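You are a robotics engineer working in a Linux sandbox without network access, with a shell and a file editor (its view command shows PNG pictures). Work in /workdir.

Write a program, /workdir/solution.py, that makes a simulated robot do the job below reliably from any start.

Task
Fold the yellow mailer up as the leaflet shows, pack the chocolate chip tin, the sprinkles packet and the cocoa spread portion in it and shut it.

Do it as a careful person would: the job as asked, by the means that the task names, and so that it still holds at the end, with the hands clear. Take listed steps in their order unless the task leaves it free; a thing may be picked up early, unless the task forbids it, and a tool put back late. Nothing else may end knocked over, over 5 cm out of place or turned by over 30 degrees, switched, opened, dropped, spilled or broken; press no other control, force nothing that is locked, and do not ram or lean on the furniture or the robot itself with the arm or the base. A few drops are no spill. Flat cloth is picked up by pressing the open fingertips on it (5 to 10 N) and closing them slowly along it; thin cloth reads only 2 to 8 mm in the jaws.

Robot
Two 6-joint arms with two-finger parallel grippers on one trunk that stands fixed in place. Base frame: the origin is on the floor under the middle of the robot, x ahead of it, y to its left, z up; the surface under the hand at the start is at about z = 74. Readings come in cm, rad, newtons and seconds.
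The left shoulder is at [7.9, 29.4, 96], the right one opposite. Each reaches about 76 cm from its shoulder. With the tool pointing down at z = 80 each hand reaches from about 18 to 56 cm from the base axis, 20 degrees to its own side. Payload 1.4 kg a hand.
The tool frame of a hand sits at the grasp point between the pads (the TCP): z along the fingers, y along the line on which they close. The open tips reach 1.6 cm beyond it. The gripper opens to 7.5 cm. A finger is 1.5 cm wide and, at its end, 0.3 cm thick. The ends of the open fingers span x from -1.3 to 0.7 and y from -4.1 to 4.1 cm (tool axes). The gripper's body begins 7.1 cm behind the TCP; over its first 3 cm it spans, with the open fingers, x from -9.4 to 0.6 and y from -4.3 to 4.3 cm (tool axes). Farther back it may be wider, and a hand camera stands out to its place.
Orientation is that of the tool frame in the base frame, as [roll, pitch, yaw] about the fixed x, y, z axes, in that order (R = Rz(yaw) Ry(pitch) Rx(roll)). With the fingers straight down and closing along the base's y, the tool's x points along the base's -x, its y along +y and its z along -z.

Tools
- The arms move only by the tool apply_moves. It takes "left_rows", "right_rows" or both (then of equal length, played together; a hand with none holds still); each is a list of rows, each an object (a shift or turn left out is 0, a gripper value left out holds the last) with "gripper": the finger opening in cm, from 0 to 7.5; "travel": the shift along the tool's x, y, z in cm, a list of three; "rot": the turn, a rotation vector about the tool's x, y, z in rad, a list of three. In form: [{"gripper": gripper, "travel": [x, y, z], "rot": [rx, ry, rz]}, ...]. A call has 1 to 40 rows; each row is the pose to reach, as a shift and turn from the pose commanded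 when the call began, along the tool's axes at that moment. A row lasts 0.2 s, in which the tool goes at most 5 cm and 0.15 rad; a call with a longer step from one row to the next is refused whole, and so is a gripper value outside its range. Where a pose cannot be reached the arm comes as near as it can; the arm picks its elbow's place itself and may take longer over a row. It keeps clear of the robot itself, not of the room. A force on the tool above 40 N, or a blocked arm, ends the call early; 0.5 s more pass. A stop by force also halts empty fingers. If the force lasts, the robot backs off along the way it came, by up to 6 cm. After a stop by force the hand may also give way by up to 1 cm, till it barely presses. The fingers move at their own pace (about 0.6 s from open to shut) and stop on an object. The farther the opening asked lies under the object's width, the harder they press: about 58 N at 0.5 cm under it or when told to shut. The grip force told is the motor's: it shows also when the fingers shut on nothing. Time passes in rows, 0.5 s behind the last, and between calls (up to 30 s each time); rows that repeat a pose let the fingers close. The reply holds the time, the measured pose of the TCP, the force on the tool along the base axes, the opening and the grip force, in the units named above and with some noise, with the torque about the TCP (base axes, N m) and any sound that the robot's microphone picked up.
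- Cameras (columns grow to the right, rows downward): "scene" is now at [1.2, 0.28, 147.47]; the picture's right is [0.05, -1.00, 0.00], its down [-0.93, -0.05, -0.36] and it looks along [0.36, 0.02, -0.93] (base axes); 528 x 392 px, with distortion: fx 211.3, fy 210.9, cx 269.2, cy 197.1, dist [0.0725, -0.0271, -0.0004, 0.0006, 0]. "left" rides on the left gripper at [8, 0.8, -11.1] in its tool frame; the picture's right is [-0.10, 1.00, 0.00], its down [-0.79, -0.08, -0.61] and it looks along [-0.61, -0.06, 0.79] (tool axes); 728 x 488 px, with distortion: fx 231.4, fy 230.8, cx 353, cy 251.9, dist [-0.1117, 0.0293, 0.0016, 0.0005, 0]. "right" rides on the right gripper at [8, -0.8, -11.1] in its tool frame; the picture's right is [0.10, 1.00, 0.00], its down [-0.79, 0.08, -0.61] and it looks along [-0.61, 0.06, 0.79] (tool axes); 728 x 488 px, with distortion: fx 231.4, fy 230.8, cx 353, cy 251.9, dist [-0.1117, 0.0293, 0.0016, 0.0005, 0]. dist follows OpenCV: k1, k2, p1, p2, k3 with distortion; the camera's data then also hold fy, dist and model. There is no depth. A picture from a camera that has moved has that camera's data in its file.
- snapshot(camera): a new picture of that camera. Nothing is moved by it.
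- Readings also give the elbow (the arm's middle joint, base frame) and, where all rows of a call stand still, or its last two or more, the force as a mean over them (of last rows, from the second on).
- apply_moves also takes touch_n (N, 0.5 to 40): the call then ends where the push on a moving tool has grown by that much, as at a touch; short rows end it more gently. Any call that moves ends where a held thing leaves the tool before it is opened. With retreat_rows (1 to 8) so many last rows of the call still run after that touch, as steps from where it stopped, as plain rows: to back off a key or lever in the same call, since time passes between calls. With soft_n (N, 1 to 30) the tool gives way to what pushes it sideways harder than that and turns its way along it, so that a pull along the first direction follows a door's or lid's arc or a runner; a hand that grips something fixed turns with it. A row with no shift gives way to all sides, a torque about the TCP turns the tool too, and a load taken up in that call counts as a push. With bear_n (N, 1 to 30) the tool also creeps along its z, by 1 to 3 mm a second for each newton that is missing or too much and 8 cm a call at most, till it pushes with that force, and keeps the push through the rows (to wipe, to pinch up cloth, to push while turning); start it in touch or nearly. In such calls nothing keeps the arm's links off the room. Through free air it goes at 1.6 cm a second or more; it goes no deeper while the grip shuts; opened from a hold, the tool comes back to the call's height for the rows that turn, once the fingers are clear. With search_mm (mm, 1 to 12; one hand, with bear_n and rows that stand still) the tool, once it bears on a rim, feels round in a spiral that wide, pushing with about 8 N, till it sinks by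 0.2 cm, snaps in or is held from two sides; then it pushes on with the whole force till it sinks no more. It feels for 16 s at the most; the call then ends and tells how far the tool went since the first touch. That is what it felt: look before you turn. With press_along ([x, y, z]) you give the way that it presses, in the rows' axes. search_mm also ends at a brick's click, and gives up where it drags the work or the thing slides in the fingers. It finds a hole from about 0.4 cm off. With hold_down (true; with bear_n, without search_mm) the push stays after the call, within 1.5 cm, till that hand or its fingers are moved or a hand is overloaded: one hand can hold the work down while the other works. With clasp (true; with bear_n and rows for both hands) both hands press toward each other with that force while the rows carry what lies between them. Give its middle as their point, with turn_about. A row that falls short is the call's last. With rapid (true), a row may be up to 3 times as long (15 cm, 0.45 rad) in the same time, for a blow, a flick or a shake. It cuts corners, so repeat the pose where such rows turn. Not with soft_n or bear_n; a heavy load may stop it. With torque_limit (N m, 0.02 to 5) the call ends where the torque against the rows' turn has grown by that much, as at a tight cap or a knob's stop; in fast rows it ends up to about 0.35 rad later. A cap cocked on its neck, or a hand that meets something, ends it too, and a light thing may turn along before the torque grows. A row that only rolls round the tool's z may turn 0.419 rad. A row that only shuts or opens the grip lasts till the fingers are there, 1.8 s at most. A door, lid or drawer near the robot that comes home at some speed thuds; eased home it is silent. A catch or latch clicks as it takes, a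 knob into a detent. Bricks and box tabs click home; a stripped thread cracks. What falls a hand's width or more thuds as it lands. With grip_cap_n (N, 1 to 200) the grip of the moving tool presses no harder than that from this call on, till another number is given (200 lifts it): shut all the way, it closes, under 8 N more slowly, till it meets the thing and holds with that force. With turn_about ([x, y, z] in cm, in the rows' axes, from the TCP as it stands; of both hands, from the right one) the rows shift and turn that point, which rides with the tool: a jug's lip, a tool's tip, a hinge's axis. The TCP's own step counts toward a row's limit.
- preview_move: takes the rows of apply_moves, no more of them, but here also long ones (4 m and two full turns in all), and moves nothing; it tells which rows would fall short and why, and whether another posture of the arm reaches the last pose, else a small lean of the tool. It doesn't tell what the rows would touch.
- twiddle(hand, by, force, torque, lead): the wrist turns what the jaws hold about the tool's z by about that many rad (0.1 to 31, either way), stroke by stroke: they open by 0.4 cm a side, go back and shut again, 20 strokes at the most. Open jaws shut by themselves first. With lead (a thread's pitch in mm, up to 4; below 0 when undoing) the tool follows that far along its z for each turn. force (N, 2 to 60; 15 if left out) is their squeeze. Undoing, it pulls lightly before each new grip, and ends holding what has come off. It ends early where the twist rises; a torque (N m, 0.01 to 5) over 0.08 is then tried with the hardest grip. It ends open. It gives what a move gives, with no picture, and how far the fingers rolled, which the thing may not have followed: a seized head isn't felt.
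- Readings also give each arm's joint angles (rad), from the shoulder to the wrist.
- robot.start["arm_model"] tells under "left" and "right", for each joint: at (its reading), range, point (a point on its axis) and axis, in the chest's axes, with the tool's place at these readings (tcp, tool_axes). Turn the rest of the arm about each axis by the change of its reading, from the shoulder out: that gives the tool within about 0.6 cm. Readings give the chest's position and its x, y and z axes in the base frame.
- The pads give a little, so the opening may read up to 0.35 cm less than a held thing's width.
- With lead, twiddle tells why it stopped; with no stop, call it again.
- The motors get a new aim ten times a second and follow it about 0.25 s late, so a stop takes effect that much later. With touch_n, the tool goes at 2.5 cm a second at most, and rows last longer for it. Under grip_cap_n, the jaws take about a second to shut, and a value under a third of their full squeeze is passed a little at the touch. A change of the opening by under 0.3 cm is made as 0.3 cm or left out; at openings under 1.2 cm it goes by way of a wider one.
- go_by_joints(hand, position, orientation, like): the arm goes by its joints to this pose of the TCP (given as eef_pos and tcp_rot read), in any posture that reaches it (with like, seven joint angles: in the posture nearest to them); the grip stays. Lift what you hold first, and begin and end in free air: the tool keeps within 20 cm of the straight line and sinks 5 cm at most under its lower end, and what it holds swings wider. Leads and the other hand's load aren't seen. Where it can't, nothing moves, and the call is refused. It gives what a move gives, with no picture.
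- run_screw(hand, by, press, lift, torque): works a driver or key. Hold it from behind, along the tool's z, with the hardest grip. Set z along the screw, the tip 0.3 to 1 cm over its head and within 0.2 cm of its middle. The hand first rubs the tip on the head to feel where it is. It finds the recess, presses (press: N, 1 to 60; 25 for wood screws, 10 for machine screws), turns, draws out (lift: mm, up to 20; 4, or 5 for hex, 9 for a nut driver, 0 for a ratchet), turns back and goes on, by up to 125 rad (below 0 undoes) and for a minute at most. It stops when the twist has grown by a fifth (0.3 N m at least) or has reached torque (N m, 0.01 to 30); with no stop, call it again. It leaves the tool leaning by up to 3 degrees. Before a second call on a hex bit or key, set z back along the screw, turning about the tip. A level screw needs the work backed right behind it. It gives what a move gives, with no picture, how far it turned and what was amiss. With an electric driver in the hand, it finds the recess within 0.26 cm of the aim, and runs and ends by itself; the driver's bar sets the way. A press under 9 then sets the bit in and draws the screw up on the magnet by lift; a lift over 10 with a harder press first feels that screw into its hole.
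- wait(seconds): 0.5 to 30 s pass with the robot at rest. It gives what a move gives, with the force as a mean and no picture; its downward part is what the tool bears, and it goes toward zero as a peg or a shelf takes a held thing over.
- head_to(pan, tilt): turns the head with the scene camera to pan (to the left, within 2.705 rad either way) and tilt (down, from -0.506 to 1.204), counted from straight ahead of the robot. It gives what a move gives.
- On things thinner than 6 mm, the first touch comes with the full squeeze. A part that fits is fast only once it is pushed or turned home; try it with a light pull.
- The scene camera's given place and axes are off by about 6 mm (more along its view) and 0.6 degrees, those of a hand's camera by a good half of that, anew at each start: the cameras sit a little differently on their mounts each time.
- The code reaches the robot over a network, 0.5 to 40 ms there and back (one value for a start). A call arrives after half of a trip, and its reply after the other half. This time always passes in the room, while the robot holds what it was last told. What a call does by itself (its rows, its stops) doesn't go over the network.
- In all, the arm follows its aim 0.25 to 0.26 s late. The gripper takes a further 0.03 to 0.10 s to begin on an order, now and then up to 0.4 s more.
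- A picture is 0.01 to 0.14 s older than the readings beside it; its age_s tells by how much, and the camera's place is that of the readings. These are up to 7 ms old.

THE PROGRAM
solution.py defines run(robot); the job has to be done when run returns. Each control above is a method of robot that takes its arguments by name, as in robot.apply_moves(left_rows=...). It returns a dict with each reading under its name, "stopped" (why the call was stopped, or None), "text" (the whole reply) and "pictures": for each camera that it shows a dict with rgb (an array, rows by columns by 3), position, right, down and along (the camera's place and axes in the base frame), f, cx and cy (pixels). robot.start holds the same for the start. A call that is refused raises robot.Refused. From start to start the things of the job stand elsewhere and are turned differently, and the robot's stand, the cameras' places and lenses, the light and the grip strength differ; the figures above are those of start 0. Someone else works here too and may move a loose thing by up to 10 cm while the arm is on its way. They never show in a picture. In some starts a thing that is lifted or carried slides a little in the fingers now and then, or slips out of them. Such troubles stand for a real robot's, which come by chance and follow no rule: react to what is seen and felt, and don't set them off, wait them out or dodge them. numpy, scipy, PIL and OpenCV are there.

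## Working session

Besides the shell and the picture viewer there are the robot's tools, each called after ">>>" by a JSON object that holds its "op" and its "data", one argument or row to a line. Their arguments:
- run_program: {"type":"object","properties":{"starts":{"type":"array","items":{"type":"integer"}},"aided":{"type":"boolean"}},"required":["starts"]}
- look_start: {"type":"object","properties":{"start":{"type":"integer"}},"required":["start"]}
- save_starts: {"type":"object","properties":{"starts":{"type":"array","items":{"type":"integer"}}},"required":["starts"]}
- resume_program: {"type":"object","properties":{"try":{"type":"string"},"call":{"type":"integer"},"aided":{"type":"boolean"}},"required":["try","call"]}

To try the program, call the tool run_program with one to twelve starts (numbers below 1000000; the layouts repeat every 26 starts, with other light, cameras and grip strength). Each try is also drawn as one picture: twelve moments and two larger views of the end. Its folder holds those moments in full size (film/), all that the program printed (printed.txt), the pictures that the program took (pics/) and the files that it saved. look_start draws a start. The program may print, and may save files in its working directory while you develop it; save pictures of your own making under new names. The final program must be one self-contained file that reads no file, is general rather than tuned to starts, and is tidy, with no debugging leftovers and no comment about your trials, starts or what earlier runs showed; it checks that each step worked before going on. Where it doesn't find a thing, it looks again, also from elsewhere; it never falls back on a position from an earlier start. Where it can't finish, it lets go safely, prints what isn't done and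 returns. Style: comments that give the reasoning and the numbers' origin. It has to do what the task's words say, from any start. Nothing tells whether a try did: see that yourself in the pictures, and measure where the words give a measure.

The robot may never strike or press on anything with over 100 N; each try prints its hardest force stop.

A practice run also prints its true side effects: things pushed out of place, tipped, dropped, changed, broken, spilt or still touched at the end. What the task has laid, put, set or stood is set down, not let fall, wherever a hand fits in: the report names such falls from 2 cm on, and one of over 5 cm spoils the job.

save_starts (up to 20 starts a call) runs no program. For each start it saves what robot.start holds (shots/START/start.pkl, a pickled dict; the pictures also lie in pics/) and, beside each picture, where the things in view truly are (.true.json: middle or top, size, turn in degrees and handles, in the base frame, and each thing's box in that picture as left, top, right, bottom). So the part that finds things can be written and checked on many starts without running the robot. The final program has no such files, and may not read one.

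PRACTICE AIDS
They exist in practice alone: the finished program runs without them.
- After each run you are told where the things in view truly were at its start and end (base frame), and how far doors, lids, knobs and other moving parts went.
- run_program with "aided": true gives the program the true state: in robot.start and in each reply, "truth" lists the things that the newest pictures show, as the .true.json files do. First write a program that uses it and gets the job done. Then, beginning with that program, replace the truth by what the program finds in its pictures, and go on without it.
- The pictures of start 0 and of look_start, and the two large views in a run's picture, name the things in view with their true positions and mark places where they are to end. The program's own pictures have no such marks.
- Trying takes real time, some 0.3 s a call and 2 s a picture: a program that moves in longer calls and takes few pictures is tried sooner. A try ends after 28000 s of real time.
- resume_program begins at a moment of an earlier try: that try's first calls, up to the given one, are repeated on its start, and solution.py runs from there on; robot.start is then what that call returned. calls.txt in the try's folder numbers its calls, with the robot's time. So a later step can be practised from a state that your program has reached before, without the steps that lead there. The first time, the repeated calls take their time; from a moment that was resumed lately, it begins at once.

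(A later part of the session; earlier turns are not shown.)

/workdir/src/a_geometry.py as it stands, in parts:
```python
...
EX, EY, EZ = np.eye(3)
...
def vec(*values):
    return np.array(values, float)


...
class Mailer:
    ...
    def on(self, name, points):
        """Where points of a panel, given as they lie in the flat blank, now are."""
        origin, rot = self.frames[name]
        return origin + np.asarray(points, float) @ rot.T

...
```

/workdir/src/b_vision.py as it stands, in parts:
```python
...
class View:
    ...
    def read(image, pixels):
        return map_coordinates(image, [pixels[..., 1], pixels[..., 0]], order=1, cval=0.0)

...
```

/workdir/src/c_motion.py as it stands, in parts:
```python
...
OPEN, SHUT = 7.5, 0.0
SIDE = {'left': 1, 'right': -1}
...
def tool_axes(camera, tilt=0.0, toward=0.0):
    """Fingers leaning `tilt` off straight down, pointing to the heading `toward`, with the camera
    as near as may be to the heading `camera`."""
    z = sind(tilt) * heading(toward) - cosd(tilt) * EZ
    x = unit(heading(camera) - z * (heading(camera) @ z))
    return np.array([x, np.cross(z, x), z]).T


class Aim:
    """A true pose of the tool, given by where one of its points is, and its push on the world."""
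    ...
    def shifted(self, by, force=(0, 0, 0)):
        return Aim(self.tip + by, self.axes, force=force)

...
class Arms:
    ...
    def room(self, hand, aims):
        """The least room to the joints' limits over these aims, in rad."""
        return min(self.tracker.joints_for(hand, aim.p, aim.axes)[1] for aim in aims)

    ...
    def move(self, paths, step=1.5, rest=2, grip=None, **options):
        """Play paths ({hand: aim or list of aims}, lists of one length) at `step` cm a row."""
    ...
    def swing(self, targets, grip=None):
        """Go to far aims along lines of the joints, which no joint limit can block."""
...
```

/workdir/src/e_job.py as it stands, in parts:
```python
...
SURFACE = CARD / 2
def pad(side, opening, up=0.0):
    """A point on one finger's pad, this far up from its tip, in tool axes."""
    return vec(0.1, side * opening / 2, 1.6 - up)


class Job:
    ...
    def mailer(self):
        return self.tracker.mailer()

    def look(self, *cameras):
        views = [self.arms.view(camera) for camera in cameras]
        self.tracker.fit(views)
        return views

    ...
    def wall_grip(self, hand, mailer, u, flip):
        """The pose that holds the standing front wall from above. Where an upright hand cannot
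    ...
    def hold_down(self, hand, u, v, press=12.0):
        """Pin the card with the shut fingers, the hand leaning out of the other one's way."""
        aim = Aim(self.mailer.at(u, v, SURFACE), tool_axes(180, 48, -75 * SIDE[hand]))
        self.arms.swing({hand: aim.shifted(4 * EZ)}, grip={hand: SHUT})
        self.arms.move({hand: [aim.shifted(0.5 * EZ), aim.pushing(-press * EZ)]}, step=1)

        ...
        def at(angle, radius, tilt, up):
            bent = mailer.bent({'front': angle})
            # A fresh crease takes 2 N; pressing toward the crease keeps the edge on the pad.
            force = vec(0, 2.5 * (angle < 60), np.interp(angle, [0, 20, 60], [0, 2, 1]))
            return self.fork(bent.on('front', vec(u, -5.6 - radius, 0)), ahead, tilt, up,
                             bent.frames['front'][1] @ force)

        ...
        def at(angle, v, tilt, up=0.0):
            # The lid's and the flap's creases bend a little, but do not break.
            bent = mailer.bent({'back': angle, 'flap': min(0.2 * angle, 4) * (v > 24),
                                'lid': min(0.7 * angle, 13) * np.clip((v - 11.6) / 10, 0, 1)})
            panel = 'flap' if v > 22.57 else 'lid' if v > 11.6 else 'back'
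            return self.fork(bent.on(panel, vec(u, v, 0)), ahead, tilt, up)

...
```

```bash
cd /workdir && cat src/e_job.py
```

```text
# ---------------------------------------------------------------- the job
BALANCE = vec(0, 5, 0)      # about the flat blank's centre of mass
SURFACE = CARD / 2


def pad(side, opening, up=0.0):
    """A point on one finger's pad, this far up from its tip, in tool axes."""
    return vec(0.1, side * opening / 2, 1.6 - up)


class Job:
    def __init__(self, robot):
        self.robot, self.tracker = robot, Tracker(robot.start)
        self.arms = Arms(robot, self.tracker)
        self.edge = None

    @property
    def mailer(self):
        return self.tracker.mailer()

    def look(self, *cameras):
        views = [self.arms.view(camera) for camera in cameras]
        self.tracker.fit(views)
        return views

    def stand_by(self, *hands):
        self.arms.swing({hand: stand_by_aim(hand) for hand in hands})

    def find_blank(self):
        self.stand_by(*HANDS)
        view = self.arms.view('scene')
        match, centre, yaw = search_flat_blank(view)
        self.tracker.expect_pose(centre, yaw, 1.5, 3)
        self.tracker.fit([view])
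        return view

    def calibrate(self):
        self.find_blank()
        for hand, side in SIDE.items():
            for aim in (Aim(vec(40, 12 * side, 88), tool_axes(180)),
                        Aim(vec(44, 8 * side, 81), tool_axes(90 * side, 35, -45 * side))):
                self.arms.swing({hand: aim}, grip={hand: OPEN})
                view = self.arms.view(hand)
                self.tracker.find_fingertips(view, self.arms.opening(hand))
                self.tracker.fit([view])
            self.stand_by(hand)
        self.edge = find_table_edge(self.look('scene')[0])[0]

    # ------------------------------------------------------------ sliding the blank
    def plan_slide(self, mailer, centre, yaw):
        """Two fingertip tracks that slide the blank as far toward a pose as the arms allow."""
        spots = np.array([(u, v, 0) for u in range(-20, 21, 2) for v in range(-10, 27, 2)], float)
        spots = spots[np.any([(spots @ panel.normals.T <= panel.offsets - 1.2).all(1)
                              for panel in PANELS.values()], 0)] + SURFACE * EZ
        swing, begin = wrap(yaw - mailer.yaw), mailer.at(*BALANCE)
        shift = mailer.moved(centre, yaw).at(*BALANCE) - begin
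        axes = {hand: tool_axes(180, 35, -45 * SIDE[hand]) for hand in HANDS}
        for share in (1, 0.7, 0.5, 0.35, 0.25, 0.15):
            if abs(swing) * share > 70:
                continue
            tracks = np.stack([begin + t * shift + (spots - BALANCE) @ turn(EZ, mailer.yaw + t * swing).T
                               for t in np.linspace(0, share, 9)], 1)
            # The leaning hand's camera stands 14 cm nearer the robot than its fingertips.
            on_table = tracks[..., 0].min(1) > max(self.edge + 2.5, 33)
            usable = {hand: np.array([ok and self.arms.room(hand, [Aim(p, axes[hand]) for p in track[::4]]) > 0.15
                                      for ok, track in zip(on_table, tracks)]) for hand in HANDS}
            # A wide pair has the leverage to turn the card against the table's friction.
            apart = tracks[:, None] - tracks[None]
            lever = np.minimum(np.linalg.norm(apart[:, :, 0], axis=-1), 26)
            room = np.minimum(apart[..., 1].min(2), 22)
            off = np.linalg.norm((spots[:, None] + spots[None]) / 2 - BALANCE, axis=-1)
            score = np.where(np.outer(usable['left'], usable['right']) & (lever > 18) & (room > 14),
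                             lever + room - 0.2 * off, 0)
            if score.any():
                pair = np.unravel_index(score.argmax(), score.shape)
                return {hand: (tracks[i], axes[hand]) for hand, i in zip(HANDS, pair)}
        raise Failed('the blank is out of reach')

    def slide(self, centre, yaw):
        """Press two shut fingertips on the card and move them with it: they grip it better than
        the table does. Each leads by half its push, to overcome the table's friction."""
        plan, press = self.plan_slide(self.mailer, centre, yaw), 6.0
        self.arms.swing({hand: Aim(track[0] + 4 * EZ, axes) for hand, (track, axes) in plan.items()},
                        grip=dict.fromkeys(HANDS, SHUT))
        paths = {}
        for hand, (track, axes) in plan.items():
            way = unit(np.gradient(track, axis=0))
            lead, track = 0.5 * way, np.r_[track[:1], track[1:] + 0.5 * way[1:]]
            paths[hand] = ([Aim(track[0] + 0.5 * EZ, axes), Aim(track[0], axes, force=-press * EZ)]
                           + [Aim(p, axes, force=press * (d - EZ)) for p, d in zip(track[1:], lead[1:])]
                           + [Aim(track[-1], axes, force=-press * EZ), Aim(track[-1], axes),
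                              Aim(track[-1] + 3 * EZ, axes)])
        self.arms.move(paths, rest=0)

    def bring_blank(self, centre, yaw, within=(1.0, 3.0), twist=5):
        """Slide the flat blank to a pose, turning it near the table's edge, away from the leaflet."""
        for _ in range(10):
            mailer = self.mailer
            swing = wrap(yaw - mailer.yaw)
            if (abs(mailer.centre[:2] - centre[:2]) < within).all() and abs(swing) < twist:
                return
            hub = vec(max(self.edge + 12, 41), centre[1], 0)
            if abs(swing) > 25:
                far = np.linalg.norm((mailer.at(*BALANCE) - hub)[:2]) > 8
                step = mailer.yaw + (0 if far else swing - 10 * np.sign(swing))
                self.slide(hub - turn(EZ, step) @ BALANCE, step)
            else:
                self.slide(centre, yaw)
            self.find_blank()
        raise Failed('the blank would not slide into place')

    # ------------------------------------------------------------ carrying
    def wall_grip(self, hand, mailer, u, flip):
        """The pose that holds the standing front wall from above. Where an upright hand cannot
        reach, it leans and bends the wall with it. None if it cannot reach at all."""
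        for lean in (0, 5, -5, 10, -10, 15, -15, 20, -20):
            bent = mailer.bent({'front': 90 + lean})
            along, down, _ = bent.frames['front'][1].T
            aim = Aim(bent.on('front', vec(u, -8.3, 0)),
                      np.array([flip * along, np.cross(down, flip * along), down]).T)
            if self.arms.room(hand, [aim]) > 0.12:
                return aim
        return None

    def astride_wall(self, u, axes):
        """Poses over the front wall as it stands by itself, and down it, a finger on each side."""
        return [Aim(self.mailer.on('front', vec(u, v, 0)), axes) for v in (-14.5, -12, -8.3)]

    def take_wall(self, hand, u, flip):
        grip = self.wall_grip(hand, self.mailer, u, flip)
        self.arms.swing({hand: self.astride_wall(u, grip.axes)[0]}, grip={hand: 5.0})
        self.look(hand)
        grip = self.wall_grip(hand, self.mailer, u, flip) or grip
        self.arms.move({hand: self.astride_wall(u, grip.axes)[1:]}, rest=1)
        self.arms.move({hand: grip}, rest=3, grip={hand: SHUT})

    def leave_wall(self, hand, u):
        path = self.astride_wall(u, self.arms.aim[hand].axes)[::-1]
        self.arms.move({hand: path[0]}, rest=2, grip={hand: 5.0})
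        self.arms.move({hand: path[1:]}, step=2.5, rest=1)

    def carry(self, centre, yaw, sense):
        """Take the blank by its front wall to a pose, turning in this sense, with as many new
        grips as the wrist needs."""
        hand = 'left'
        for _ in range(5):
            mailer = self.mailer
            swing = (sense * (yaw - mailer.yaw) + 40) % 360 - 40
            swing *= sense
            begin = mailer.at(*BALANCE)
            shift = mailer.moved(centre, yaw).at(*BALANCE) - begin
            if abs(swing) < 3 and np.linalg.norm(mailer.centre[:2] - centre[:2]) < 0.7:
                return
            poses = [mailer.moved(begin + t * shift - turn(EZ, mailer.yaw + t * swing) @ BALANCE,
                                  mailer.yaw + t * swing) for t in np.linspace(0, 1, 19)]
            options = []
            for u in (0, -5, 5):
                for flip in (1, -1):
                    path = [self.wall_grip(hand, pose, u, flip) for pose in poses] + [None]
                    options.append((path.index(None), u, flip))
            count, u, flip = max(options, key=lambda option: option[0])
            if count < 2:
                raise Failed('the front wall is out of reach')
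            self.take_wall(hand, u, flip)
            path = [self.wall_grip(hand, pose, u, flip) for pose in poses[:count]]
            path = [aim for aim in path if aim]
            self.arms.move({hand: [aim.shifted(0.6 * EZ) for aim in path] + path[-1:]}, rest=1)
            self.arms.settle(hand)
            self.tracker.expect_pose(poses[count - 1].centre, poses[count - 1].yaw, 0.7, 2)
            self.leave_wall(hand, u)
            self.look(hand, 'scene')
        raise Failed('the blank could not be carried into place')

    # ------------------------------------------------------------ folding
    def hold_down(self, hand, u, v, press=12.0):
        """Pin the card with the shut fingers, the hand leaning out of the other one's way."""
        aim = Aim(self.mailer.at(u, v, SURFACE), tool_axes(180, 48, -75 * SIDE[hand]))
        self.arms.swing({hand: aim.shifted(4 * EZ)}, grip={hand: SHUT})
        self.arms.move({hand: [aim.shifted(0.5 * EZ), aim.pushing(-press * EZ)]}, step=1)

    def let_go(self, hand, up=5.0):
        aim = self.arms.aim[hand]
        self.arms.move({hand: [aim.pushing((0, 0, 0)), aim.shifted(up * EZ)]}, rest=0)

    def fork(self, point, ahead, tilt, up=0.0, force=(0, 0, 0)):
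        """The open right hand, pointing `ahead`, with its near finger's pad at a point."""
        axes = tool_axes(ahead - 90, tilt, ahead)
        return Aim(point, axes, pad(-np.sign(axes[:, 1] @ heading(ahead)), OPEN, up), force)

    def fork_under(self, edge, ahead):
        """Bring the near fingertip down just outside an edge that overhangs the table. The hand
        leans 20 degrees, which is all that the robot's plate allows at the nearest table."""
        back = -0.5 * heading(ahead)
        self.arms.swing({'right': self.fork(edge(self.mailer) + 7 * EZ, ahead, 20, 1.2)},
                        grip={'right': OPEN})
        self.look('right')
        point = edge(self.mailer) + back
        self.arms.move({'right': [self.fork(point + z * EZ, ahead, 20, 1.2) for z in (2, 0)]}, step=1)
        self.arms.settle('right')
        self.look('right')

    def fold_front(self):
        """Card springs back by almost half, so the wall is bent to 141 degrees, where its ears
        meet the side walls, and held there for 10 s; it then rests nearly upright."""
        u, ahead = 5, self.mailer.yaw + 90
        self.hold_down('left', -2.5, 1.5, 20)
        self.fork_under(lambda mailer: mailer.on('front', vec(u, -11.5, 0)), ahead)
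        mailer = self.mailer

        def at(angle, radius, tilt, up):
            bent = mailer.bent({'front': angle})
            # A fresh crease takes 2 N; pressing toward the crease keeps the edge on the pad.
            force = vec(0, 2.5 * (angle < 60), np.interp(angle, [0, 20, 60], [0, 2, 1]))
            return self.fork(bent.on('front', vec(u, -5.6 - radius, 0)), ahead, tilt, up,
                             bent.frames['front'][1] @ force)

        self.arms.move({'right': [at(angle, 5.5, 20, 1.2) for angle in (0, 8, 16, 28, 40, 55)]
                        + [at(70, 4.8, 25, 0.3)] + [at(a, 4.6, 30, 0) for a in (90, 110, 130, 145)]},
                       step=1)
        self.robot.wait(seconds=10)
        back = [at(angle, 4.6, 30, 0).pushing((0, 0, 0)) for angle in (115, 90, 68)]
        self.arms.move({'right': back + [back[-1].shifted(7 * EZ)]}, rest=0)
        self.let_go('left', 9)
        self.tracker.expect_angle('front', 83, 8)
        self.tracker.loosen(0.3, 1)

    def fold_back(self):
        """The lid and the back wall are lifted as one by the flap's end. The near fingertip slides
        down to the wall once the lid leans away far enough to pass under the far finger."""
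        u, ahead = 2, self.mailer.yaw - 90
        self.hold_down('left', 18.5, 1.5, 14)
        self.fork_under(lambda mailer: mailer.on('flap', vec(u, 28.08, 0)), ahead)
        mailer = self.mailer

        def at(angle, v, tilt, up=0.0):
            # The lid's and the flap's creases bend a little, but do not break.
            bent = mailer.bent({'back': angle, 'flap': min(0.2 * angle, 4) * (v > 24),
                                'lid': min(0.7 * angle, 13) * np.clip((v - 11.6) / 10, 0, 1)})
            panel = 'flap' if v > 22.57 else 'lid' if v > 11.6 else 'back'
            return self.fork(bent.on(panel, vec(u, v, 0)), ahead, tilt, up)

        self.arms.move({'right': [at(a, 27.4, 20 + a / 3, 1.2) for a in (0, 2, 4, 8, 12, 18, 24, 32, 40, 50, 60)]
                        + [at(75, 26, 48), at(90, 25.5, 56), at(105, 25, 62), at(118, 24.5, 65),
                           at(125, 20, 65), at(132, 14, 60), at(138, 10.5, 52), at(147, 10.5, 48)]},
                       step=1.2)
        self.robot.wait(seconds=10)
        back = at(120, 10.5, 45)
        self.arms.move({'right': [back, back.shifted(4 * EZ - 14 * heading(ahead))]}, step=2, rest=0)
        self.let_go('left', 9)
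        self.tracker.expect_angle('back', 84, 8)
        self.tracker.expect_angle('lid', 1, 3)
        self.tracker.loosen(0.3, 1)
```

```bash
cd /workdir && cat src/b_vision.py
```

```text
# ---------------------------------------------------------------- pictures
class View:
    """A picture with its lens and the best guess of the camera's pose."""

    def __init__(self, camera, picture, joints=None):
        self.camera, self.joints, self.rgb = camera, joints, picture['rgb']
        self.told = (np.array(picture['position'], float),
                     np.array([picture['right'], picture['down'], picture['along']]).T)
        self.eye, self.axes = self.told
        self.focal = vec(picture['f'], picture.get('fy', picture['f']))
        self.middle = vec(picture['cx'], picture['cy'])
        self.dist = np.array(picture.get('dist', [0] * 5), float)
        self.size = self.rgb.shape[1::-1]
        smooth = cv2.GaussianBlur(self.rgb.astype(np.float32), (0, 0), 0.7)
        red, green, blue = smooth.transpose(2, 0, 1)
        self.light = smooth.max(2)
        # The card reads 0.6 to 0.9 in any light, the wooden top 0.15 to 0.35, grey things 0.
        self.yellow = (np.minimum(red, 1.15 * green) - blue) / (red + 10)

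    def project(self, points):
        local = (np.asarray(points, float) - self.eye) @ self.axes
        xy = local[..., :2] / np.maximum(local[..., 2:], 0.05)
        x, y = xy[..., 0], xy[..., 1]
        k1, k2, p1, p2, k3 = self.dist
        r = np.minimum(x * x + y * y, 4.5)      # the lens model holds only inside the picture
        radial = 1 + k1 * r + k2 * r * r + k3 * r ** 3
        bent = np.stack([x * radial + 2 * p1 * x * y + p2 * (r + 2 * x * x),
                         y * radial + p1 * (r + 2 * y * y) + 2 * p2 * x * y], -1)
        return bent * self.focal + self.middle

    def sees(self, points, border=2):
        pixels = self.project(points)
        ahead = (points - self.eye) @ self.axes[:, 2] > 3
        return ahead & ((pixels >= border) & (pixels < np.array(self.size) - border)).all(-1)

    @staticmethod
    def read(image, pixels):
        return map_coordinates(image, [pixels[..., 1], pixels[..., 0]], order=1, cval=0.0)

    def from_above(self, image, xs, ys, z=TABLE):
        """The picture laid out on a level plane, rows along x; and where it is in view."""
        grid = np.stack(np.meshgrid(xs, ys, [z], indexing='ij'), -1)[:, :, 0]
        pixels = self.project(grid).astype(np.float32)
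        return cv2.remap(image, pixels[..., 0], pixels[..., 1], cv2.INTER_LINEAR), self.sees(grid)


def sample_edges():
    """Points every 0.5 cm along the panels' edges, as (panel, point, direction)."""
    owners, points, ways = [], [], []
    for i, (name, panel) in enumerate(PANELS.items()):
        for corner, side in zip(panel.corners, panel.sides):
            length = np.linalg.norm(side)
            if length < 1:
                continue
            for t in np.linspace(0.3, length - 0.3, int(2 * length)) / length:
                point = corner + t * side
                if name == 'front' and abs(point[0]) < 1.5 and point[1] < -11:
                    continue        # the thumb notch
                owners.append(i)
                points.append(point)
                ways.append(side / length)
    return np.array(owners), np.array(points), np.array(ways)


EDGE_OWNER, EDGE_POINT, EDGE_WAY = sample_edges()
MOVES = np.array([[hinge in lineage(name) for hinge in HINGES] for name in PANELS])
DARK = 75       # brightness under which a pixel is taken for a gripper, which may hide anything


class Tracker:
    """One Kalman filter over the mailer's pose, its crease angles, and the errors of the cameras
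    and arms. Fitting the mailer's edges in a hand picture thus also tells where that hand truly is.
    """
    POSE, ANGLES, HEAD = slice(0, 6), slice(6, 22), slice(22, 28)
    SIZE = 76
    # Links give way under load, in rad per N m (fitted to pictures of a pressing hand).
    FLEX = vec(0.65, 0.65, 0.65, 5.7, 5.7, 5.7) / 1000
    MIDDLE = vec(40, 0, TABLE)

    def __init__(self, start):
        self.kin = {hand: Kinematics(start, hand) for hand in HANDS}
        self.x, spread = np.zeros(self.SIZE), np.zeros(self.SIZE)
        self.x[2] = TABLE + CARD / 2
        spread[self.POSE], spread[self.ANGLES] = [3, 3, 0.03, 0.002, 0.002, 0.1], 0.002
        spread[self.HEAD] = [0.6, 0.6, 1.0] + [0.01] * 3
        self.parts, self.lens, self.last_joints = {}, {}, {}
        for hand, first in zip(HANDS, (28, 52)):
            # Joint zeros, the arm's foot, the camera's mount, and the rest, which varies with posture.
            part = {key: slice(first + 6 * i, first + 6 * i + 6)
                    for i, key in enumerate(('joints', 'foot', 'mount', 'local'))}
            spread[part['joints']] = np.radians([1, 1, 1.5, 2.5, 2, 2.5])
            spread[part['foot']] = [0.8] * 3 + [0.01] * 3
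            spread[part['mount']] = [0.3] * 3 + [0.006] * 3
            spread[part['local']] = [0.15] * 3 + [0.005] * 3
            self.parts[hand] = part
            p = np.array(start[hand + '_eef_pos'])
            rot = Rotation.from_euler('xyz', start[hand + '_tcp_rot']).as_matrix()
            eye, axes = View(hand, start['pictures'][hand]).told
            self.lens[hand] = ((eye - p) @ rot, rot.T @ axes)
        self.spread = spread
        self.cov = np.diag(spread ** 2)
        # The fingertips are known to be only some millimetres off over the table.
        for hand, side in zip(HANDS, (1, -1)):
            kin = self.kin[hand]
            q, _ = kin.solve(vec(42, 10 * side, 80), np.diag([-1.0, 1, -1]))
            self.update(self.tool(hand, q)[2][:3], kin.pose(q)[0] - self.tool(hand, q)[0], 0.4)

    def update(self, jac, error, sigma):
        gain = self.cov @ jac.T @ np.linalg.inv(jac @ self.cov @ jac.T + sigma ** 2 * np.eye(len(jac)))
        self.x = self.x + gain @ error
        self.cov = self.cov - gain @ jac @ self.cov

    def assume(self, index, value, sigma):
        self.x[index] = value
        self.cov[index, :] = self.cov[:, index] = 0
        self.cov[index, index] = sigma ** 2

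    def expect_pose(self, centre, yaw, shift, swing):
        for index, value, sigma in ((0, centre[0], shift), (1, centre[1], shift),
                                    (5, np.radians(yaw), np.radians(swing))):
            self.assume(index, value, sigma)

    def expect_angle(self, name, angle, sigma):
        self.assume(6 + HINGES.index(name), np.radians(angle), np.radians(sigma))

    def loosen(self, shift, swing, bend=0.0):
        """The mailer has been touched and may have moved by about this much."""
        self.cov[[0, 1, 5], [0, 1, 5]] += vec(shift, shift, np.radians(swing)) ** 2
        self.cov[range(6, 22), range(6, 22)] += np.radians(bend) ** 2

    def doubt(self, name):
        index = 6 + HINGES.index(name)
        return np.degrees(np.sqrt(self.cov[index, index]))

    def mailer(self):
        x = self.x
        return Mailer(x[:3].copy(), rotv(vec(x[3], x[4], 0)) @ rotv(vec(0, 0, x[5])),
                      dict(zip(HINGES, np.degrees(x[self.ANGLES]))))

    def sag(self, hand, q, force):
        """How far the links bend under the gripper's weight (10 N) and its push on the world."""
        p, rot, points, axes = self.kin[hand].chain(q)
        moments = np.cross(p - 8 * rot[:, 2] - points, -10 * EZ) - np.cross(p - points, force)
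        return self.FLEX * (moments * axes).sum(1) / 100

    def tool(self, hand, q, force=np.zeros(3)):
        """The true TCP and tool axes at these readings, and how they shift and turn with the state."""
        part = self.parts[hand]
        foot, local = self.x[part['foot']], self.x[part['local']]
        p, rot, jac = self.kin[hand].jacobian(q + self.x[part['joints']] + self.sag(hand, q, force))
        twist = np.zeros((6, self.SIZE))
        twist[:, part['joints']] = jac
        twist[:, part['foot']] = twist[:, part['local']] = np.eye(6)
        twist[:3, part['foot'].start + 3:part['foot'].stop] = np.cross(np.eye(3), p - self.MIDDLE).T
        return (p + foot[:3] + np.cross(foot[3:], p - self.MIDDLE) + local[:3],
                rotv(foot[3:] + local[3:]) @ rot, twist)

    def joints_for(self, hand, p, rot, force=np.zeros(3)):
        """The readings at which the tool truly has this pose, and the room to the joints' limits."""
        part = self.parts[hand]
        foot, local = self.x[part['foot']], self.x[part['local']]
        q, room = self.kin[hand].solve(p - foot[:3] - np.cross(foot[3:], p - self.MIDDLE) - local[:3],
                                       rotv(-foot[3:] - local[3:]) @ rot)
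        return q - self.x[part['joints']] - self.sag(hand, q, force), room

    def place(self, view):
        """Give a view its best pose; returns how that shifts and turns with the state."""
        if view.camera == 'scene':
            eye, axes = view.told
            error, twist = self.x[self.HEAD], np.zeros((6, self.SIZE))
            view.eye, view.axes = eye + axes @ error[:3], axes @ rotv(error[3:])
            twist[:, self.HEAD] = np.kron(np.eye(2), axes)
            return twist
        p, rot, twist = self.tool(view.camera, *view.joints)
        (eye, axes), mount = self.lens[view.camera], self.parts[view.camera]['mount']
        view.eye = p + rot @ (eye + self.x[mount][:3])
        view.axes = rot @ rotv(self.x[mount][3:]) @ axes
        twist[:3] += np.cross(twist[3:].T, view.eye - p).T
        twist[:, mount] = np.kron(np.eye(2), rot)
        return twist

    def new_posture(self, hand, q):
        """The posture's own error is forgotten over about a radian of joint travel."""
        keep = np.exp(-np.linalg.norm(q - self.last_joints.get(hand, q)))
        self.last_joints[hand], part = q, self.parts[hand]['local']
        self.x[part] *= keep
        self.cov[part, :] *= keep
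        self.cov[:, part] *= keep
        self.cov[part, part] += np.diag((1 - keep ** 2) * self.spread[part] ** 2)

    def find_fingertips(self, view, opening):
        """The fingertips ride with the camera, so their place in the picture shows its mount."""
        hand, found = view.camera, 0
        for side in (1, -1):
            twist = self.place(view)
            p, rot, tool_twist = self.tool(hand, *view.joints)
            tip = p + rot @ vec(0.6, side * (opening / 2 + 0.2), 1.6)
            pixel = view.project(tip)
            x, y = np.round(pixel).astype(int) - 18
            patch = cv2.resize(view.light[y:y + 36, x:x + 36], None, fx=4, fy=4)
            bright, dark = np.median(patch[:16]), np.percentile(patch[100:], 10)
            _, labels = cv2.connectedComponents((patch < (bright + dark) / 2).astype(np.uint8))
            rows, columns = np.nonzero(labels == np.bincount(labels[-1])[1:].argmax() + 1
                                       if labels[-1].any() else labels < 0)
            if bright < dark + 70 or not len(rows) or not 8 < rows.min() < 120:
                continue
            if np.ptp(columns[rows < rows.min() + 16]) > 44:
                continue        # something dark lies right behind the tip
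            seen = vec(columns[rows < rows.min() + 8].mean() + 0.5, rows.min()) / 4 - 0.5 + (x, y)
            slope = (view.project(tip + 0.01 * np.eye(3)) - pixel).T / 0.01
            motion = (tool_twist[:3] + np.cross(tool_twist[3:].T, tip - p).T
                      - twist[:3] - np.cross(twist[3:].T, tip - view.eye).T)
            self.update(slope @ motion, seen - pixel, 0.7)
            found += 1
        return found == 2

    def edge_errors(self, view, mailer, cov, widest):
        """How far the picture's card edges lie from the model's, in pixels across the edge."""
        twist = self.place(view)
        rots = np.array([mailer.frames[name][1] for name in PANELS])[EDGE_OWNER]
        origins = np.array([mailer.frames[name][0] for name in PANELS])[EDGE_OWNER]
        points = origins + np.einsum('nij,nj->ni', rots, EDGE_POINT)
        keep = np.nonzero(view.sees(points))[0]
        points, rots, owner = points[keep], rots[keep], EDGE_OWNER[keep]
        ways = np.einsum('nij,nj->ni', rots, EDGE_WAY[keep])
        across = unit(np.cross(ways, points - view.eye))
        across *= np.sign((across * np.cross(ways, rots[:, :, 2])).sum(1))[:, None]
        pixel_size = np.linalg.norm(points - view.eye, axis=1) / view.focal[0]
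        step = across * pixel_size[:, None]
        inside, _ = mailer.trace(view.eye, points - 1.5 * step)
        outside = np.maximum(mailer.trace(view.eye, points + 1.5 * step)[0],
                             mailer.trace(view.eye, points + 4 * step)[0])
        keep = (inside == owner) & (outside < 0)
        points, rots, owner, ways, step, pixel_size = (
            a[keep] for a in (points, rots, owner, ways, step, pixel_size))

        pixels = view.project(points)
        slope = np.stack([view.project(points + 0.01 * e) - pixels for e in np.eye(3)], -1) / 0.01
        along = np.einsum('nij,nj->ni', slope, ways)
        normal = unit(along[:, ::-1] * [-1, 1])
        normal *= np.sign(np.einsum('ni,nij,nj->n', normal, slope, step))[:, None]
        pull = np.einsum('ni,nij->nj', normal, slope)
        jac = -np.c_[pull, np.cross(points - view.eye, pull)] @ twist
        jac[:, self.POSE] = np.c_[pull, np.cross(points - mailer.centre, pull)]
        for i, name in enumerate(HINGES):
            panel = PANELS[name]
            lever = np.cross(points - mailer.on(name, panel.crease), pull)
            jac[:, 6 + i] = MOVES[owner, i] * (lever @ (mailer.frames[name][1] @ panel.axis))

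        reach = np.clip(2.5 * np.sqrt(((jac @ cov) * jac).sum(1)) + 2, 3, widest)
        offsets = np.arange(-widest - 2, widest + 2.1, 0.5)
        line = pixels[:, None] + offsets[:, None] * normal[:, None]
        yellow, light = view.read(view.yellow, line), view.read(view.light, line)
        drop = yellow[:, :-4] - yellow[:, 4:]
        lit = light[:, 8:] > DARK
        drop = drop[:, 2:-2] * (lit & (yellow[:, :-8] > 0.45) & (yellow[:, 8:] < 0.5))
        offsets = offsets[4:-4]
        score = drop * np.exp(-(offsets / reach[:, None]) ** 2) * (abs(offsets) <= reach[:, None])
        best, each = np.clip(score.argmax(1), 1, len(offsets) - 2), np.arange(len(points))
        before, peak, after = (drop[each, best + k] for k in (-1, 0, 1))
        error = offsets[best] + 0.5 * np.clip(
            0.5 * (before - after) / np.minimum(before - 2 * peak + after, -1e-6), -1, 1)
        error -= CARD / 2 * abs((pull * rots[:, :, 2]).sum(1))
        good = (peak > 0.1) & (score.max(1) > 0)
        # Half a pixel of noise and half a millimetre of model error.
        sigma = np.hypot(0.5, 0.05 / pixel_size)
        return jac[good], error[good], sigma[good], reach[good], owner[good]

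    def fit(self, views):
        """Fit the state to the card's edges, searching ever closer to them."""
        prior, knowledge, cov = self.x.copy(), np.linalg.inv(self.cov), self.cov
        for share, widest in ((1, 36), (0.4, 24), (0.15, 16), (0.05, 10), (0.01, 6), (0, 4), (0, 4)):
            mailer = self.mailer()
            found = [self.edge_errors(view, mailer, share * self.cov + cov * (share < 1), widest)
                     for view in views]
            jac, error, sigma, reach, owner = (np.concatenate(a) for a in zip(*found))
            step, scale = np.zeros(self.SIZE), np.maximum(sigma, reach / 4)
            for _ in range(8):
                # Neighbouring points err alike, so about five count as one.
                weight = 0.2 / (scale ** 2 + (error - jac @ step) ** 2)
                info = knowledge + (jac.T * weight) @ jac
                step = np.linalg.solve(info, jac.T @ (weight * error) + knowledge @ (prior - self.x))
            self.x, cov = self.x + step, np.linalg.inv(info)
        self.cov = (cov + cov.T) / 2
        for view in views:
            self.place(view)
        return int((abs(error - jac @ step) < 2 * scale).sum())


def card_evidence(view):
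    """+1 where the picture is yellow, -1 where it is something else, 0 where it is dark."""
    return np.clip((view.yellow - 0.45) * 10, -1.0 * (view.light > DARK), 1)


def search_flat_blank(view):
    """Centre, yaw and match (1: all yellow) of the flat blank, by trying every place and turn."""
    cell = 0.5
    xs, ys = np.arange(-10, 115, cell), np.arange(-75, 75, cell)
    evidence, seen = view.from_above(card_evidence(view).astype(np.float32), xs, ys)
    evidence, half, best = evidence * seen, int(30 / cell), (-1, None, None)
    for yaw in range(-180, 180, 4):
        shape = np.zeros((2 * half + 1, 2 * half + 1), np.float32)
        for panel in PANELS.values():
            corners = (panel.corners @ turn(EZ, yaw).T)[:, 1::-1] / cell + half
            cv2.fillConvexPoly(shape, np.round(corners * 16).astype(np.int32), 1, shift=4)
        match = cv2.matchTemplate(evidence, shape, cv2.TM_CCORR) / shape.sum()
        i, j = np.unravel_index(match.argmax(), match.shape)
        if match[i, j] > best[0]:
            best = (match[i, j], vec(xs[i + half], ys[j + half]), yaw)
    return best


def find_table_edge(view):
    """The near edge as (x at y = 0, slope): the line where dim floor gives way to bright wood."""
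    xs, ys = np.arange(15, 52, 0.2), np.arange(-40, 40.1, 1.0)
    colour, seen = view.from_above(view.rgb.astype(np.float32), xs, ys)
    light, warm = colour.max(2), colour[..., 0] - colour[..., 2]
    rise = np.clip(light[6:] - light[:-6], 0, 120) * (warm[6:] > 12) * (warm[6:] < 110) * seen[:-6]
    rise = cv2.blur(rise.astype(np.float32), (1, 3))
    best = (0, None, None)
    for slope in np.arange(-0.15, 0.151, 0.005):
        rows = np.arange(len(rise))[:, None] + slope * ys / 0.2
        score = map_coordinates(rise, [rows, np.indices(rows.shape)[1]], order=1).mean(1)
        if score.max() > best[0]:
            best = (score.max(), xs[score.argmax() + 3], slope)
    return best[1:] if best[0] > 20 else None
```

```bash
cd /workdir && cat dev/harness.py dev/build.sh dev/o.sh dev/x7.py dev/x8.py dev/sim.py dev/mont.py dev/off.py; ls runs
```

```text
# ---- dev harness
import pickle,base64,builtins,traceback,time
np.set_printoptions(precision=2,suppress=True,linewidth=200)
_f=open('out.txt','w',buffering=1)
def print(*a,**k): builtins.print(*a,file=_f,**k)
SH={'right front ear':('front ear',1),'left front ear':('front ear',-1),'right back ear':('back ear',1),'left back ear':('back ear',-1),'front wall':'front','back wall':'back','right outer wall':('outer',1),'left outer wall':('outer',-1),'right wall top':('rim',1),'left wall top':('rim',-1),'right inner wall':('inner',1),'left inner wall':('inner',-1),'lid':'lid','tuck flap':'flap','right lid wing':('wing',1),'left lid wing':('wing',-1)}
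def sn(k): return k if isinstance(k,str) else {'front ear':'fe','back ear':'be','outer':'o','rim':'t','inner':'i','wing':'w'}[k[0]]+'-+'[k[1]>0]
WATCH=True
class Spy:
    def __init__(s,robot): s._r=robot; s.start=robot.start; s.n=0; s.log=[]; s.Refused=robot.Refused; s.ang={}; s.fresh=set(); s.pose=None; s.items={}; s.note(robot.start); s.job=None; s.last=robot.start
    def note(s,r):
        if r.get('truth'): s.fresh=set()
        for t in r.get('truth') or []:
            if t['name']=='yellow mailer': s.pose=(t['centre'],t['yaw'],t['tilt'])
            elif t['name'][14:] in SH and 'now' in t: s.ang[SH[t['name'][14:]]]=t['now']; s.fresh.add(SH[t['name'][14:]])
            elif 'centre' in t: s.items[t['name']]=t
    def __getattr__(s,name):
        def call(**k):
            old=s.pose; r=getattr(s._r,name)(**k); s.n+=1; s.note(r)
            if WATCH and old and (np.hypot(*(np.array(old[0])-s.pose[0])[:2])>.45 or abs(old[1]-s.pose[1])>2):
                fr=[f.name for f in traceback.extract_stack()[:-1] if f.name not in('g','play','run','trial','<module>')][-3:]; print('   moved',s.n,fr,s.pose)
            extra=[l for l in r.get('text','').split('\n') if l and not l.startswith(('t:','left_','right_','left j','right j','chest','head'))]
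            if name in('apply_moves','go_by_joints') and (extra or r['stopped']): print('   !',s.n,r['stopped'],extra)
            if name=='apply_moves' and s.job:
                A=s.job.arms; A.reply=r; B=[body(s.job.tracker.kin[h],h,A.actual(h).p,A.actual(h).axes,A.opening(h)) for h in HANDS]; g=gap(*B)
                if g[0]<1.5: print('   hands close',s.n,float(g[0]),*g[1:])
            if name=='snapshot' and s.job:
                T=s.job.tracker; c=k['camera']; A=s.job.arms
                s.log.append(dict(n=s.n,camera=c,joints=None if c=='scene' else (A.joints(c),A.aim[c].force),x=T.x.copy(),cov=T.cov.copy(),ang=dict(s.ang),fresh=set(s.fresh),pose=s.pose,items=dict(s.items),hands={h:(A.actual(h).p,A.actual(h).axes,A.opening(h)) for h in HANDS}))
            if 't' in r: s.last=r
            return r
        return call
    def say(s,*a):
        print(f"#{s.n} t{s.last['t']:.0f}",*a,'|',s.pose,' '.join(f"{sn(k)}={v:.0f}"+('' if k in s.fresh else '?') for k,v in s.ang.items() if abs(v)>1.5))
def keep(job,label):
    r=job.robot; st=dict(n=r.n,tracker={k:v for k,v in job.tracker.__dict__.items() if k!='kin'},kin={h:job.tracker.kin[h].__dict__ for h in HANDS},
        arms={k:v for k,v in job.arms.__dict__.items() if k not in('robot','tracker','reply','aim')},aim={h:a.__dict__ for h,a in job.arms.aim.items()},
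        job={k:v for k,v in job.__dict__.items() if k not in('robot','tracker','arms') and not callable(v)},spy=(r.ang,r.pose,r.items))
    pickle.dump(st,open(f'state_{r.n}.pkl','wb')); r.say('KEEP',label)
def begin(robot):
    r=Spy(robot)
    if not RESUME: job=Job(r); r.job=job; return job
    st=pickle.loads(base64.b64decode(RESUME)); r.n=st['n']; r.ang,r.pose,r.items=st['spy']; r.note(robot.start)
    def mk(c,d): o=c.__new__(c); o.__dict__.update(d); return o
    T=mk(Tracker,st['tracker']); T.kin={h:mk(Kinematics,d) for h,d in st['kin'].items()}
    A=mk(Arms,st['arms']); A.robot,A.tracker,A.reply=r,T,robot.start; A.aim={h:mk(Aim,d) for h,d in st['aim'].items()}
    job=mk(Job,st['job']); job.robot,job.tracker,job.arms=r,T,A; r.job=job; return job
def use_truth(job,pose=False):
    r=job.robot
    for k in r.fresh: job.tracker.expect_angle(k,r.ang[k],.5)
    if pose: job.tracker.expect_pose(r.pose[0],r.pose[1],.5,1)
def est(job,*a):
    m=job.tracker.mailer(); job.robot.say(*a,'est',m.centre[:2],round(wrap(m.yaw),1),' '.join(f"{sn(k)}={v:.0f}" for k,v in m.angles.items() if abs(v)>2.5))
def tipat(job,h):
    m=job.tracker.mailer(); a=job.arms.actual(h)
    return f"{h[0]} uvz {(a.tip-m.centre)@m.axes} err {a.tip-job.arms.aim[h].tip} F {np.round(job.arms.reply[h+'_wrist_force']).astype(int)} w {job.arms.opening(h)}"
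def trace(job,*names):
    for n in names:
        def mk(f,n):
            def g(*a,**k):
                x=f(*a,**k); est(job,n,*[y for y in a if isinstance(y,(str,int))]); return x
            return g
        setattr(job,n,mk(getattr(job,n),n))
def run(robot):
    job=begin(robot)
    try: trial(job)
    except Exception: print('\n'.join(l for l in traceback.format_exc().split('\n')[-14:] if '~~' not in l and '^^' not in l))
    job.robot.say('end'); pickle.dump(job.robot.log,open('log.pkl','wb'))
#!/bin/sh
# dev/build.sh dev/xN.py [RUNPREFIX CALL]
cd /workdir; cat src/*.py dev/body.py dev/harness.py $1 > solution.py
if [ -n "$2" ]; then echo "RESUME='$(base64 -w0 runs/$2*/state_$3.pkl)'" >> solution.py; else echo "RESUME=None" >> solution.py; fi
python3 -c "import ast;ast.parse(open('solution.py').read())"
#!/bin/sh
cd /workdir; for d in $(ls -d runs/* | tail -${1:-1}); do echo "== $d"; cat $d/out.txt; done
def trial(job):
    A,T,r=job.arms,job.tracker,job.robot
    trace(job,'carry','fold_front','fold_back')
    job.fold_front(); job.stand_by('right'); job.look('left','scene')
    job.carry(vec(51,4,0),90,-1); keep(job,'O2')
    job.fold_back(); job.stand_by('right'); job.look('left','scene'); keep(job,'back')
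    job.carry(vec(43,0,0),-90,1); job.stand_by('left'); job.look('scene'); keep(job,'O1')
def trial(job):
    global WATCH; WATCH=False
    A,T,r=job.arms,job.tracker,job.robot; h='left'
    for w,F,R in[(w,F,tool_axes(180,48,-75)) for w,F in((0.7,14),(0.7,20),(0.7,28),(0,10),(0,14),(0,20))]+[(0,25,tool_axes(140,35,-40))]:
        T.expect_pose(r.pose[0],r.pose[1],.2,1)
        aim=Aim(job.mailer.at(-2.5,1.5,SURFACE),R,pad(np.sign(-R[2,1]),w))
        A.swing({h:aim.shifted(3*EZ)},grip={h:w}); A.move({h:[aim.shifted(.5*EZ),aim.pushing(-F*EZ)]},step=1); t=tipat(job,h); r.wait(seconds=8)
        A.move({h:[aim,aim.shifted(2.5*EZ)]}); r.say(w,F,t)
        if r.pose[0][2]>74.3: A.move({h:aim.shifted(.7*EZ)}); A.set_grip(h,2); A.move({h:aim.shifted(-3*R[:,2])}); r.say('freed')
# offline Job with no robot, for checking reach and clearance
import pickle,glob,json
for f in sorted(glob.glob('src/*.py')): exec(open(f).read())
np.set_printoptions(precision=2,suppress=True,linewidth=200)
class R0:
    start=pickle.load(open('shots/14/start.pkl','rb'))
job=Job(R0); A,T=job.arms,job.tracker
for h in HANDS: a=stand_by_aim(h); A.goal[h]=T.joints_for(h,a.p,a.axes)[0]; A.aim[h]=a
def box(x,y,yaw,**k):
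    ang=dict.fromkeys(HINGES,0.)
    for n,v in k.items():
        n={'fe':'front ear','be':'back ear'}.get(n,n)
        for hh in HINGES:
            if hh==n or hh[0]==n: ang[hh]=v
    return Mailer(vec(x,y,74.075),turn(EZ,yaw),ang)
def gaps(h,aim,w,m,skip=()):
    q,room=T.joints_for(h,aim.p,aim.axes); P,r=A.balls(h,q,w); out={}
    for name,panel in PANELS.items():
        if name in skip: continue
        o,R=m.frames[name]; l=(P-o)@R; d=np.hypot(np.maximum((l@panel.normals.T-panel.offsets).max(1),0),l[:,2])-r
        if d.min()<1.2: out[name if isinstance(name,str) else name[0]+'-+'[name[1]>0]]=(round(float(d.min()),1),int(d.argmin()))
    t=(P[:,2]-r-74).min(); pl=(np.hypot(np.maximum(P[:,0]-16.3,0),np.maximum(P[:,2]-86,0))-r).min()
    return f"room {room:.2f} table {t:.1f}"+(f" plate {pl:.1f}" if pl<3 else '')+f" {out}"
def between(al,wl,ar,wr):
    (P,r),(Q,s)=[A.balls(h,T.joints_for(h,a.p,a.axes)[0],w) for h,a,w in(('left',al,wl),('right',ar,wr))]
    d=np.linalg.norm(P[:,None]-Q,axis=-1)-r[:,None]-s; return round(d.min(),1),np.unravel_index(d.argmin(),d.shape)
import sys,glob
from PIL import Image
def mont(files,out='v/a.png',cols=2,scale=1.0,rot=True):
    ims=[]
    for f in files:
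        im=Image.open(f).convert('RGB')
        if rot and ('left' in f or 'right' in f): im=im.rotate(180)
        if 'scene' in f: im=im.crop((120,60,420,261)).resize((728,488),Image.LANCZOS)
        ims.append(im.resize((int(728*scale),int(488*scale)),Image.LANCZOS))
    w,h=ims[0].size
    W=Image.new('RGB',(w*cols,h*((len(ims)+cols-1)//cols)))
    for i,im in enumerate(ims): W.paste(im,((i%cols)*w,(i//cols)*h))
    W.save(out)
if __name__=='__main__':
    run=sorted(glob.glob(f'runs/{sys.argv[1]}*'))[0] if sys.argv[1]!='-' else sorted(glob.glob('runs/*'))[-1]
    cols=int(sys.argv[2]); sc=float(sys.argv[3])
    al=[f for f in sorted(glob.glob(run+'/pics/*.png')) if '/000_' not in f]
    fs=[al[int(i)] for i in sys.argv[4:]] if len(sys.argv)>4 else al
    print([f.split('/')[-1] for f in fs]); mont(fs,cols=cols,scale=sc)
import pickle,glob,json
for f in ('a_geometry','b_vision'): exec(open(f'src/{f}.py').read())
np.set_printoptions(precision=2,suppress=True,linewidth=200)
def shot(s):
    st=pickle.load(open(f'shots/{s}/start.pkl','rb')); t=json.load(open(glob.glob(f'shots/{s}/pics/*scene*.true.json')[0]))
    return st,(t if isinstance(t,list) else t.get('things',t))
003_start4
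004_start4
005_start4
006_start4
007_start4
008_start4
009_start4
010_start4
011_start4
012_start4
013_start4
014_start4
015_start4
016_start4
017_start4
018_start14
019_start14
020_start14
021_start24
021_start9
022_start9
023_start9
024_start9
025_start4
026_start4
027_start4
028_start4
029_start4
030_start4
```

```bash
cd /workdir && python3 - <<'E'
import re
s=open('src/e_job.py').read()
s=s.replace('''        for lean in (0, 5, -5, 10, -10, 15, -15, 20, -20):
            bent = mailer.bent({'front': 90 + lean})
            along, down, _ = bent.frames['front'][1].T
            aim = Aim(bent.on('front', vec(u, -8.3, 0)),
                      np.array([flip * along, np.cross(down, flip * along), down]).T)
            if self.arms.room(hand, [aim]) > 0.12:
                return aim
        return None

    def astride_wall(self, u, axes):
        """Poses over the front wall as it stands by itself, and down it, a finger on each side."""
        return [Aim(self.mailer.on('front', vec(u, v, 0)), axes) for v in (-14.5, -12, -8.3)]

    def take_wall(self, hand, u, flip):
        grip = self.wall_grip(hand, self.mailer, u, flip)
        self.arms.swing({hand: self.astride_wall(u, grip.axes)[0]}, grip={hand: 5.0})
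        self.look(hand)
        grip = self.wall_grip(hand, self.mailer, u, flip) or grip
        self.arms.move({hand: self.astride_wall(u, grip.axes)[1:]}, rest=1)
        self.arms.move({hand: grip}, rest=3, grip={hand: SHUT})

    def leave_wall(self, hand, u):
        path = self.astride_wall(u, self.arms.aim[hand].axes)[::-1]
''','''        for lean in (0, 5, -5, 10, -10, 15, -15, 20, -20):
            bent = mailer.bent({'front': 90 + lean})
            along, down, _ = bent.frames['front'][1].T
            aim = Aim(bent.on('front', vec(u, -8.3, 0)),
                      np.array([flip * along, np.cross(down, flip * along), down]).T)
            if self.arms.room(hand, [aim] + astride_wall(mailer, u, aim.axes)) > 0.1:
                return aim
        return None

    def take_wall(self, hand, u, flip):
        grip = self.wall_grip(hand, self.mailer, u, flip)
        self.arms.swing({hand: astride_wall(self.mailer, u, grip.axes)[0]}, grip={hand: 5.0})
        self.look(hand)
        grip = self.wall_grip(hand, self.mailer, u, flip) or grip
        self.arms.move({hand: astride_wall(self.mailer, u, grip.axes)[1:]}, rest=1)
        self.arms.move({hand: grip}, rest=3, grip={hand: SHUT})

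    def leave_wall(self, hand, u):
        path = astride_wall(self.mailer, u, self.arms.aim[hand].axes)[::-1]
''')
s=s.replace('''class Job:
''','''def astride_wall(mailer, u, axes):
    """Poses over the front wall as it stands by itself, and down it, a finger on each side."""
    return [Aim(mailer.on('front', vec(u, v, 0)), axes) for v in (-14, -12, -8.3)]


class Job:
''')
s=s.replace('''        """Pin the card with the shut fingers, the hand leaning out of the other one's way."""
        aim = Aim(self.mailer.at(u, v, SURFACE), tool_axes(180, 48, -75 * SIDE[hand]))
        self.arms.swing({hand: aim.shifted(4 * EZ)}, grip={hand: SHUT})
''','''        """Pin the card with one fingertip, the hand leaning out of the other one's way. The jaws
        stay a little open, because shut tips catch the card between them."""
        axes = tool_axes(180, 48, -75 * SIDE[hand])
        aim = Aim(self.mailer.at(u, v, SURFACE), axes, pad(-np.sign(axes[2, 1]), 0.7))
        self.arms.swing({hand: aim.shifted(4 * EZ)}, grip={hand: 0.7})
''')
s=s.replace("self.hold_down('left', -2.5, 1.5, 20)","self.hold_down('left', -2.5, 1.5, 15)")
s=s.replace("self.hold_down('left', 18.5, 1.5, 14)","self.hold_down('left', 18.5, 1.5, 13)")
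open('src/e_job.py','w').write(s)
E
sh dev/build.sh dev/x7.py 025 21
```

```text
(no output)
```

>>> {"op": "resume_program", "data": {
  "try": "runs/025_start4",
  "call": 21,
  "aided": true
}}

```text
start 4: the program ran to its end; ended at 254 s after 85 calls; force stops 0; side effects: none; picture: runs/031_start4/film.png
truly, at the start (base frame, cm): yellow mailer middle [42.9, 2.3, 74.1], turned -93.0 degrees; chocolate chip tin middle [49.0, -20.5, 75.1], turned -142.0 degrees; yellow mailer inside top [43.3, 2.3, 74.2], turned -93.0 degrees; sprinkles packet middle [42.1, -30.5, 75.0], turned 30.0 degrees; cocoa spread portion middle [40.4, 35.2, 74.9], turned -142.0 degrees; yellow mailer right front ear middle [33.8, -9.0, 74.1], turned to -0.0 degrees (shut 90.0, open 0.0); yellow mailer right wall top middle [42.0, -13.5, 74.1], turned to 0.0 degrees (shut 90.0, open 0.0); yellow mailer right outer wall middle [42.2, -10.2, 74.1], turned to -0.0 degrees (shut 90.0, open 0.0); yellow mailer right inner wall middle [41.8, -16.6, 74.1], turned to 0.0 degrees (shut 90.0, open 0.0); yellow mailer left front ear middle [35.1, 14.6, 74.1], turned to -0.0 degrees (shut 90.0, open 0.0); yellow mailer front wall middle [34.3, 2.8, 74.1], turned to 0.0 degrees (shut 90.0, open 0.0); yellow mailer left outer wall middle [43.6, 14.9, 74.1], turned to -0.0 degrees (shut 90.0, open 0.0); yellow mailer left wall top middle [43.8, 18.2, 74.1], turned to 0.0 degrees (shut 90.0, open 0.0); yellow mailer left inner wall middle [44.0, 21.3, 74.1], turned to 0.0 degrees (shut 90.0, open 0.0); yellow mailer right back ear middle [50.7, -9.9, 74.1], turned to 0.0 degrees (shut 90.0, open 0.0); yellow mailer back wall middle [51.5, 1.9, 74.1], turned to -0.0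 degrees (shut 90.0, open 0.0)
truly, at the end (base frame, cm): yellow mailer middle [43.2, 0.3, 74.1], turned -90.0 degrees; chocolate chip tin middle [44.9, -25.1, 75.1], turned -92.0 degrees; yellow mailer inside top [43.6, 0.3, 74.2], turned -90.0 degrees; sprinkles packet middle [34.2, -29.9, 75.0], turned 27.0 degrees; cocoa spread portion middle [40.4, 35.2, 74.9], turned -142.0 degrees; yellow mailer left inner wall middle [43.1, 19.3, 74.2], turned to 0.2 degrees (shut 90.0, open 0.0); yellow mailer right inner wall middle [43.3, -18.8, 74.2], turned to 0.2 degrees (shut 90.0, open 0.0); yellow mailer left front ear middle [37.1, 12.0, 76.9], turned to -0.1 degrees (shut 90.0, open 0.0); yellow mailer left wall top middle [43.1, 16.1, 74.1], turned to 0.1 degrees (shut 90.0, open 0.0); yellow mailer right front ear middle [37.2, -11.6, 76.9], turned to -0.1 degrees (shut 90.0, open 0.0); yellow mailer right wall top middle [43.3, -15.6, 74.1], turned to -0.2 degrees (shut 90.0, open 0.0); yellow mailer left lid wing middle [52.3, 11.3, 85.2], turned to 1.3 degrees (shut 90.0, open 0.0); yellow mailer right lid wing middle [52.5, -10.7, 85.2], turned to 0.4 degrees (shut 90.0, open 0.0); yellow mailer left outer wall middle [43.1, 12.9, 74.1], turned to 0.4 degrees (shut 90.0, open 0.0); yellow mailer right outer wall middle [43.3, -12.3, 74.1], turned to 0.3 degrees (shut 90.0, open 0.0); yellow mailer left back ear middle [49.6, 12.1, 76.8], turned to -0.3 degrees (shut 90.0, open 0.0)
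truly, parts that move: yellow mailer right front ear turns from 90 (shut) to 0 (open) degrees: -0 at the start, -0.2 to -0 on the way, -0.1 at the end; yellow mailer right wall top turns from 90 (shut) to 0 (open) degrees: 0 at the start, -0.2 to 0.1 on the way, -0.2 at the end; yellow mailer right outer wall turns from 90 (shut) to 0 (open) degrees: -0 at the start, -0 to 0.8 on the way, 0.3 at the end; yellow mailer right inner wall turns from 90 (shut) to 0 (open) degrees: 0 at the start, 0 to 0.3 on the way, 0.2 at the end; yellow mailer left front ear turns from 90 (shut) to 0 (open) degrees: -0 at the start, -0.1 to -0 on the way, -0.1 at the end; yellow mailer front wall turns from 90 (shut) to 0 (open) degrees: 0 at the start, 0 to 137 on the way, 81.2 at the end; yellow mailer left outer wall turns from 90 (shut) to 0 (open) degrees: -0 at the start, -0 to 0.4 on the way, 0.4 at the end; yellow mailer left wall top turns from 90 (shut) to 0 (open) degrees: 0 at the start, -0.1 to 0.1 on the way, 0.1 at the end
```

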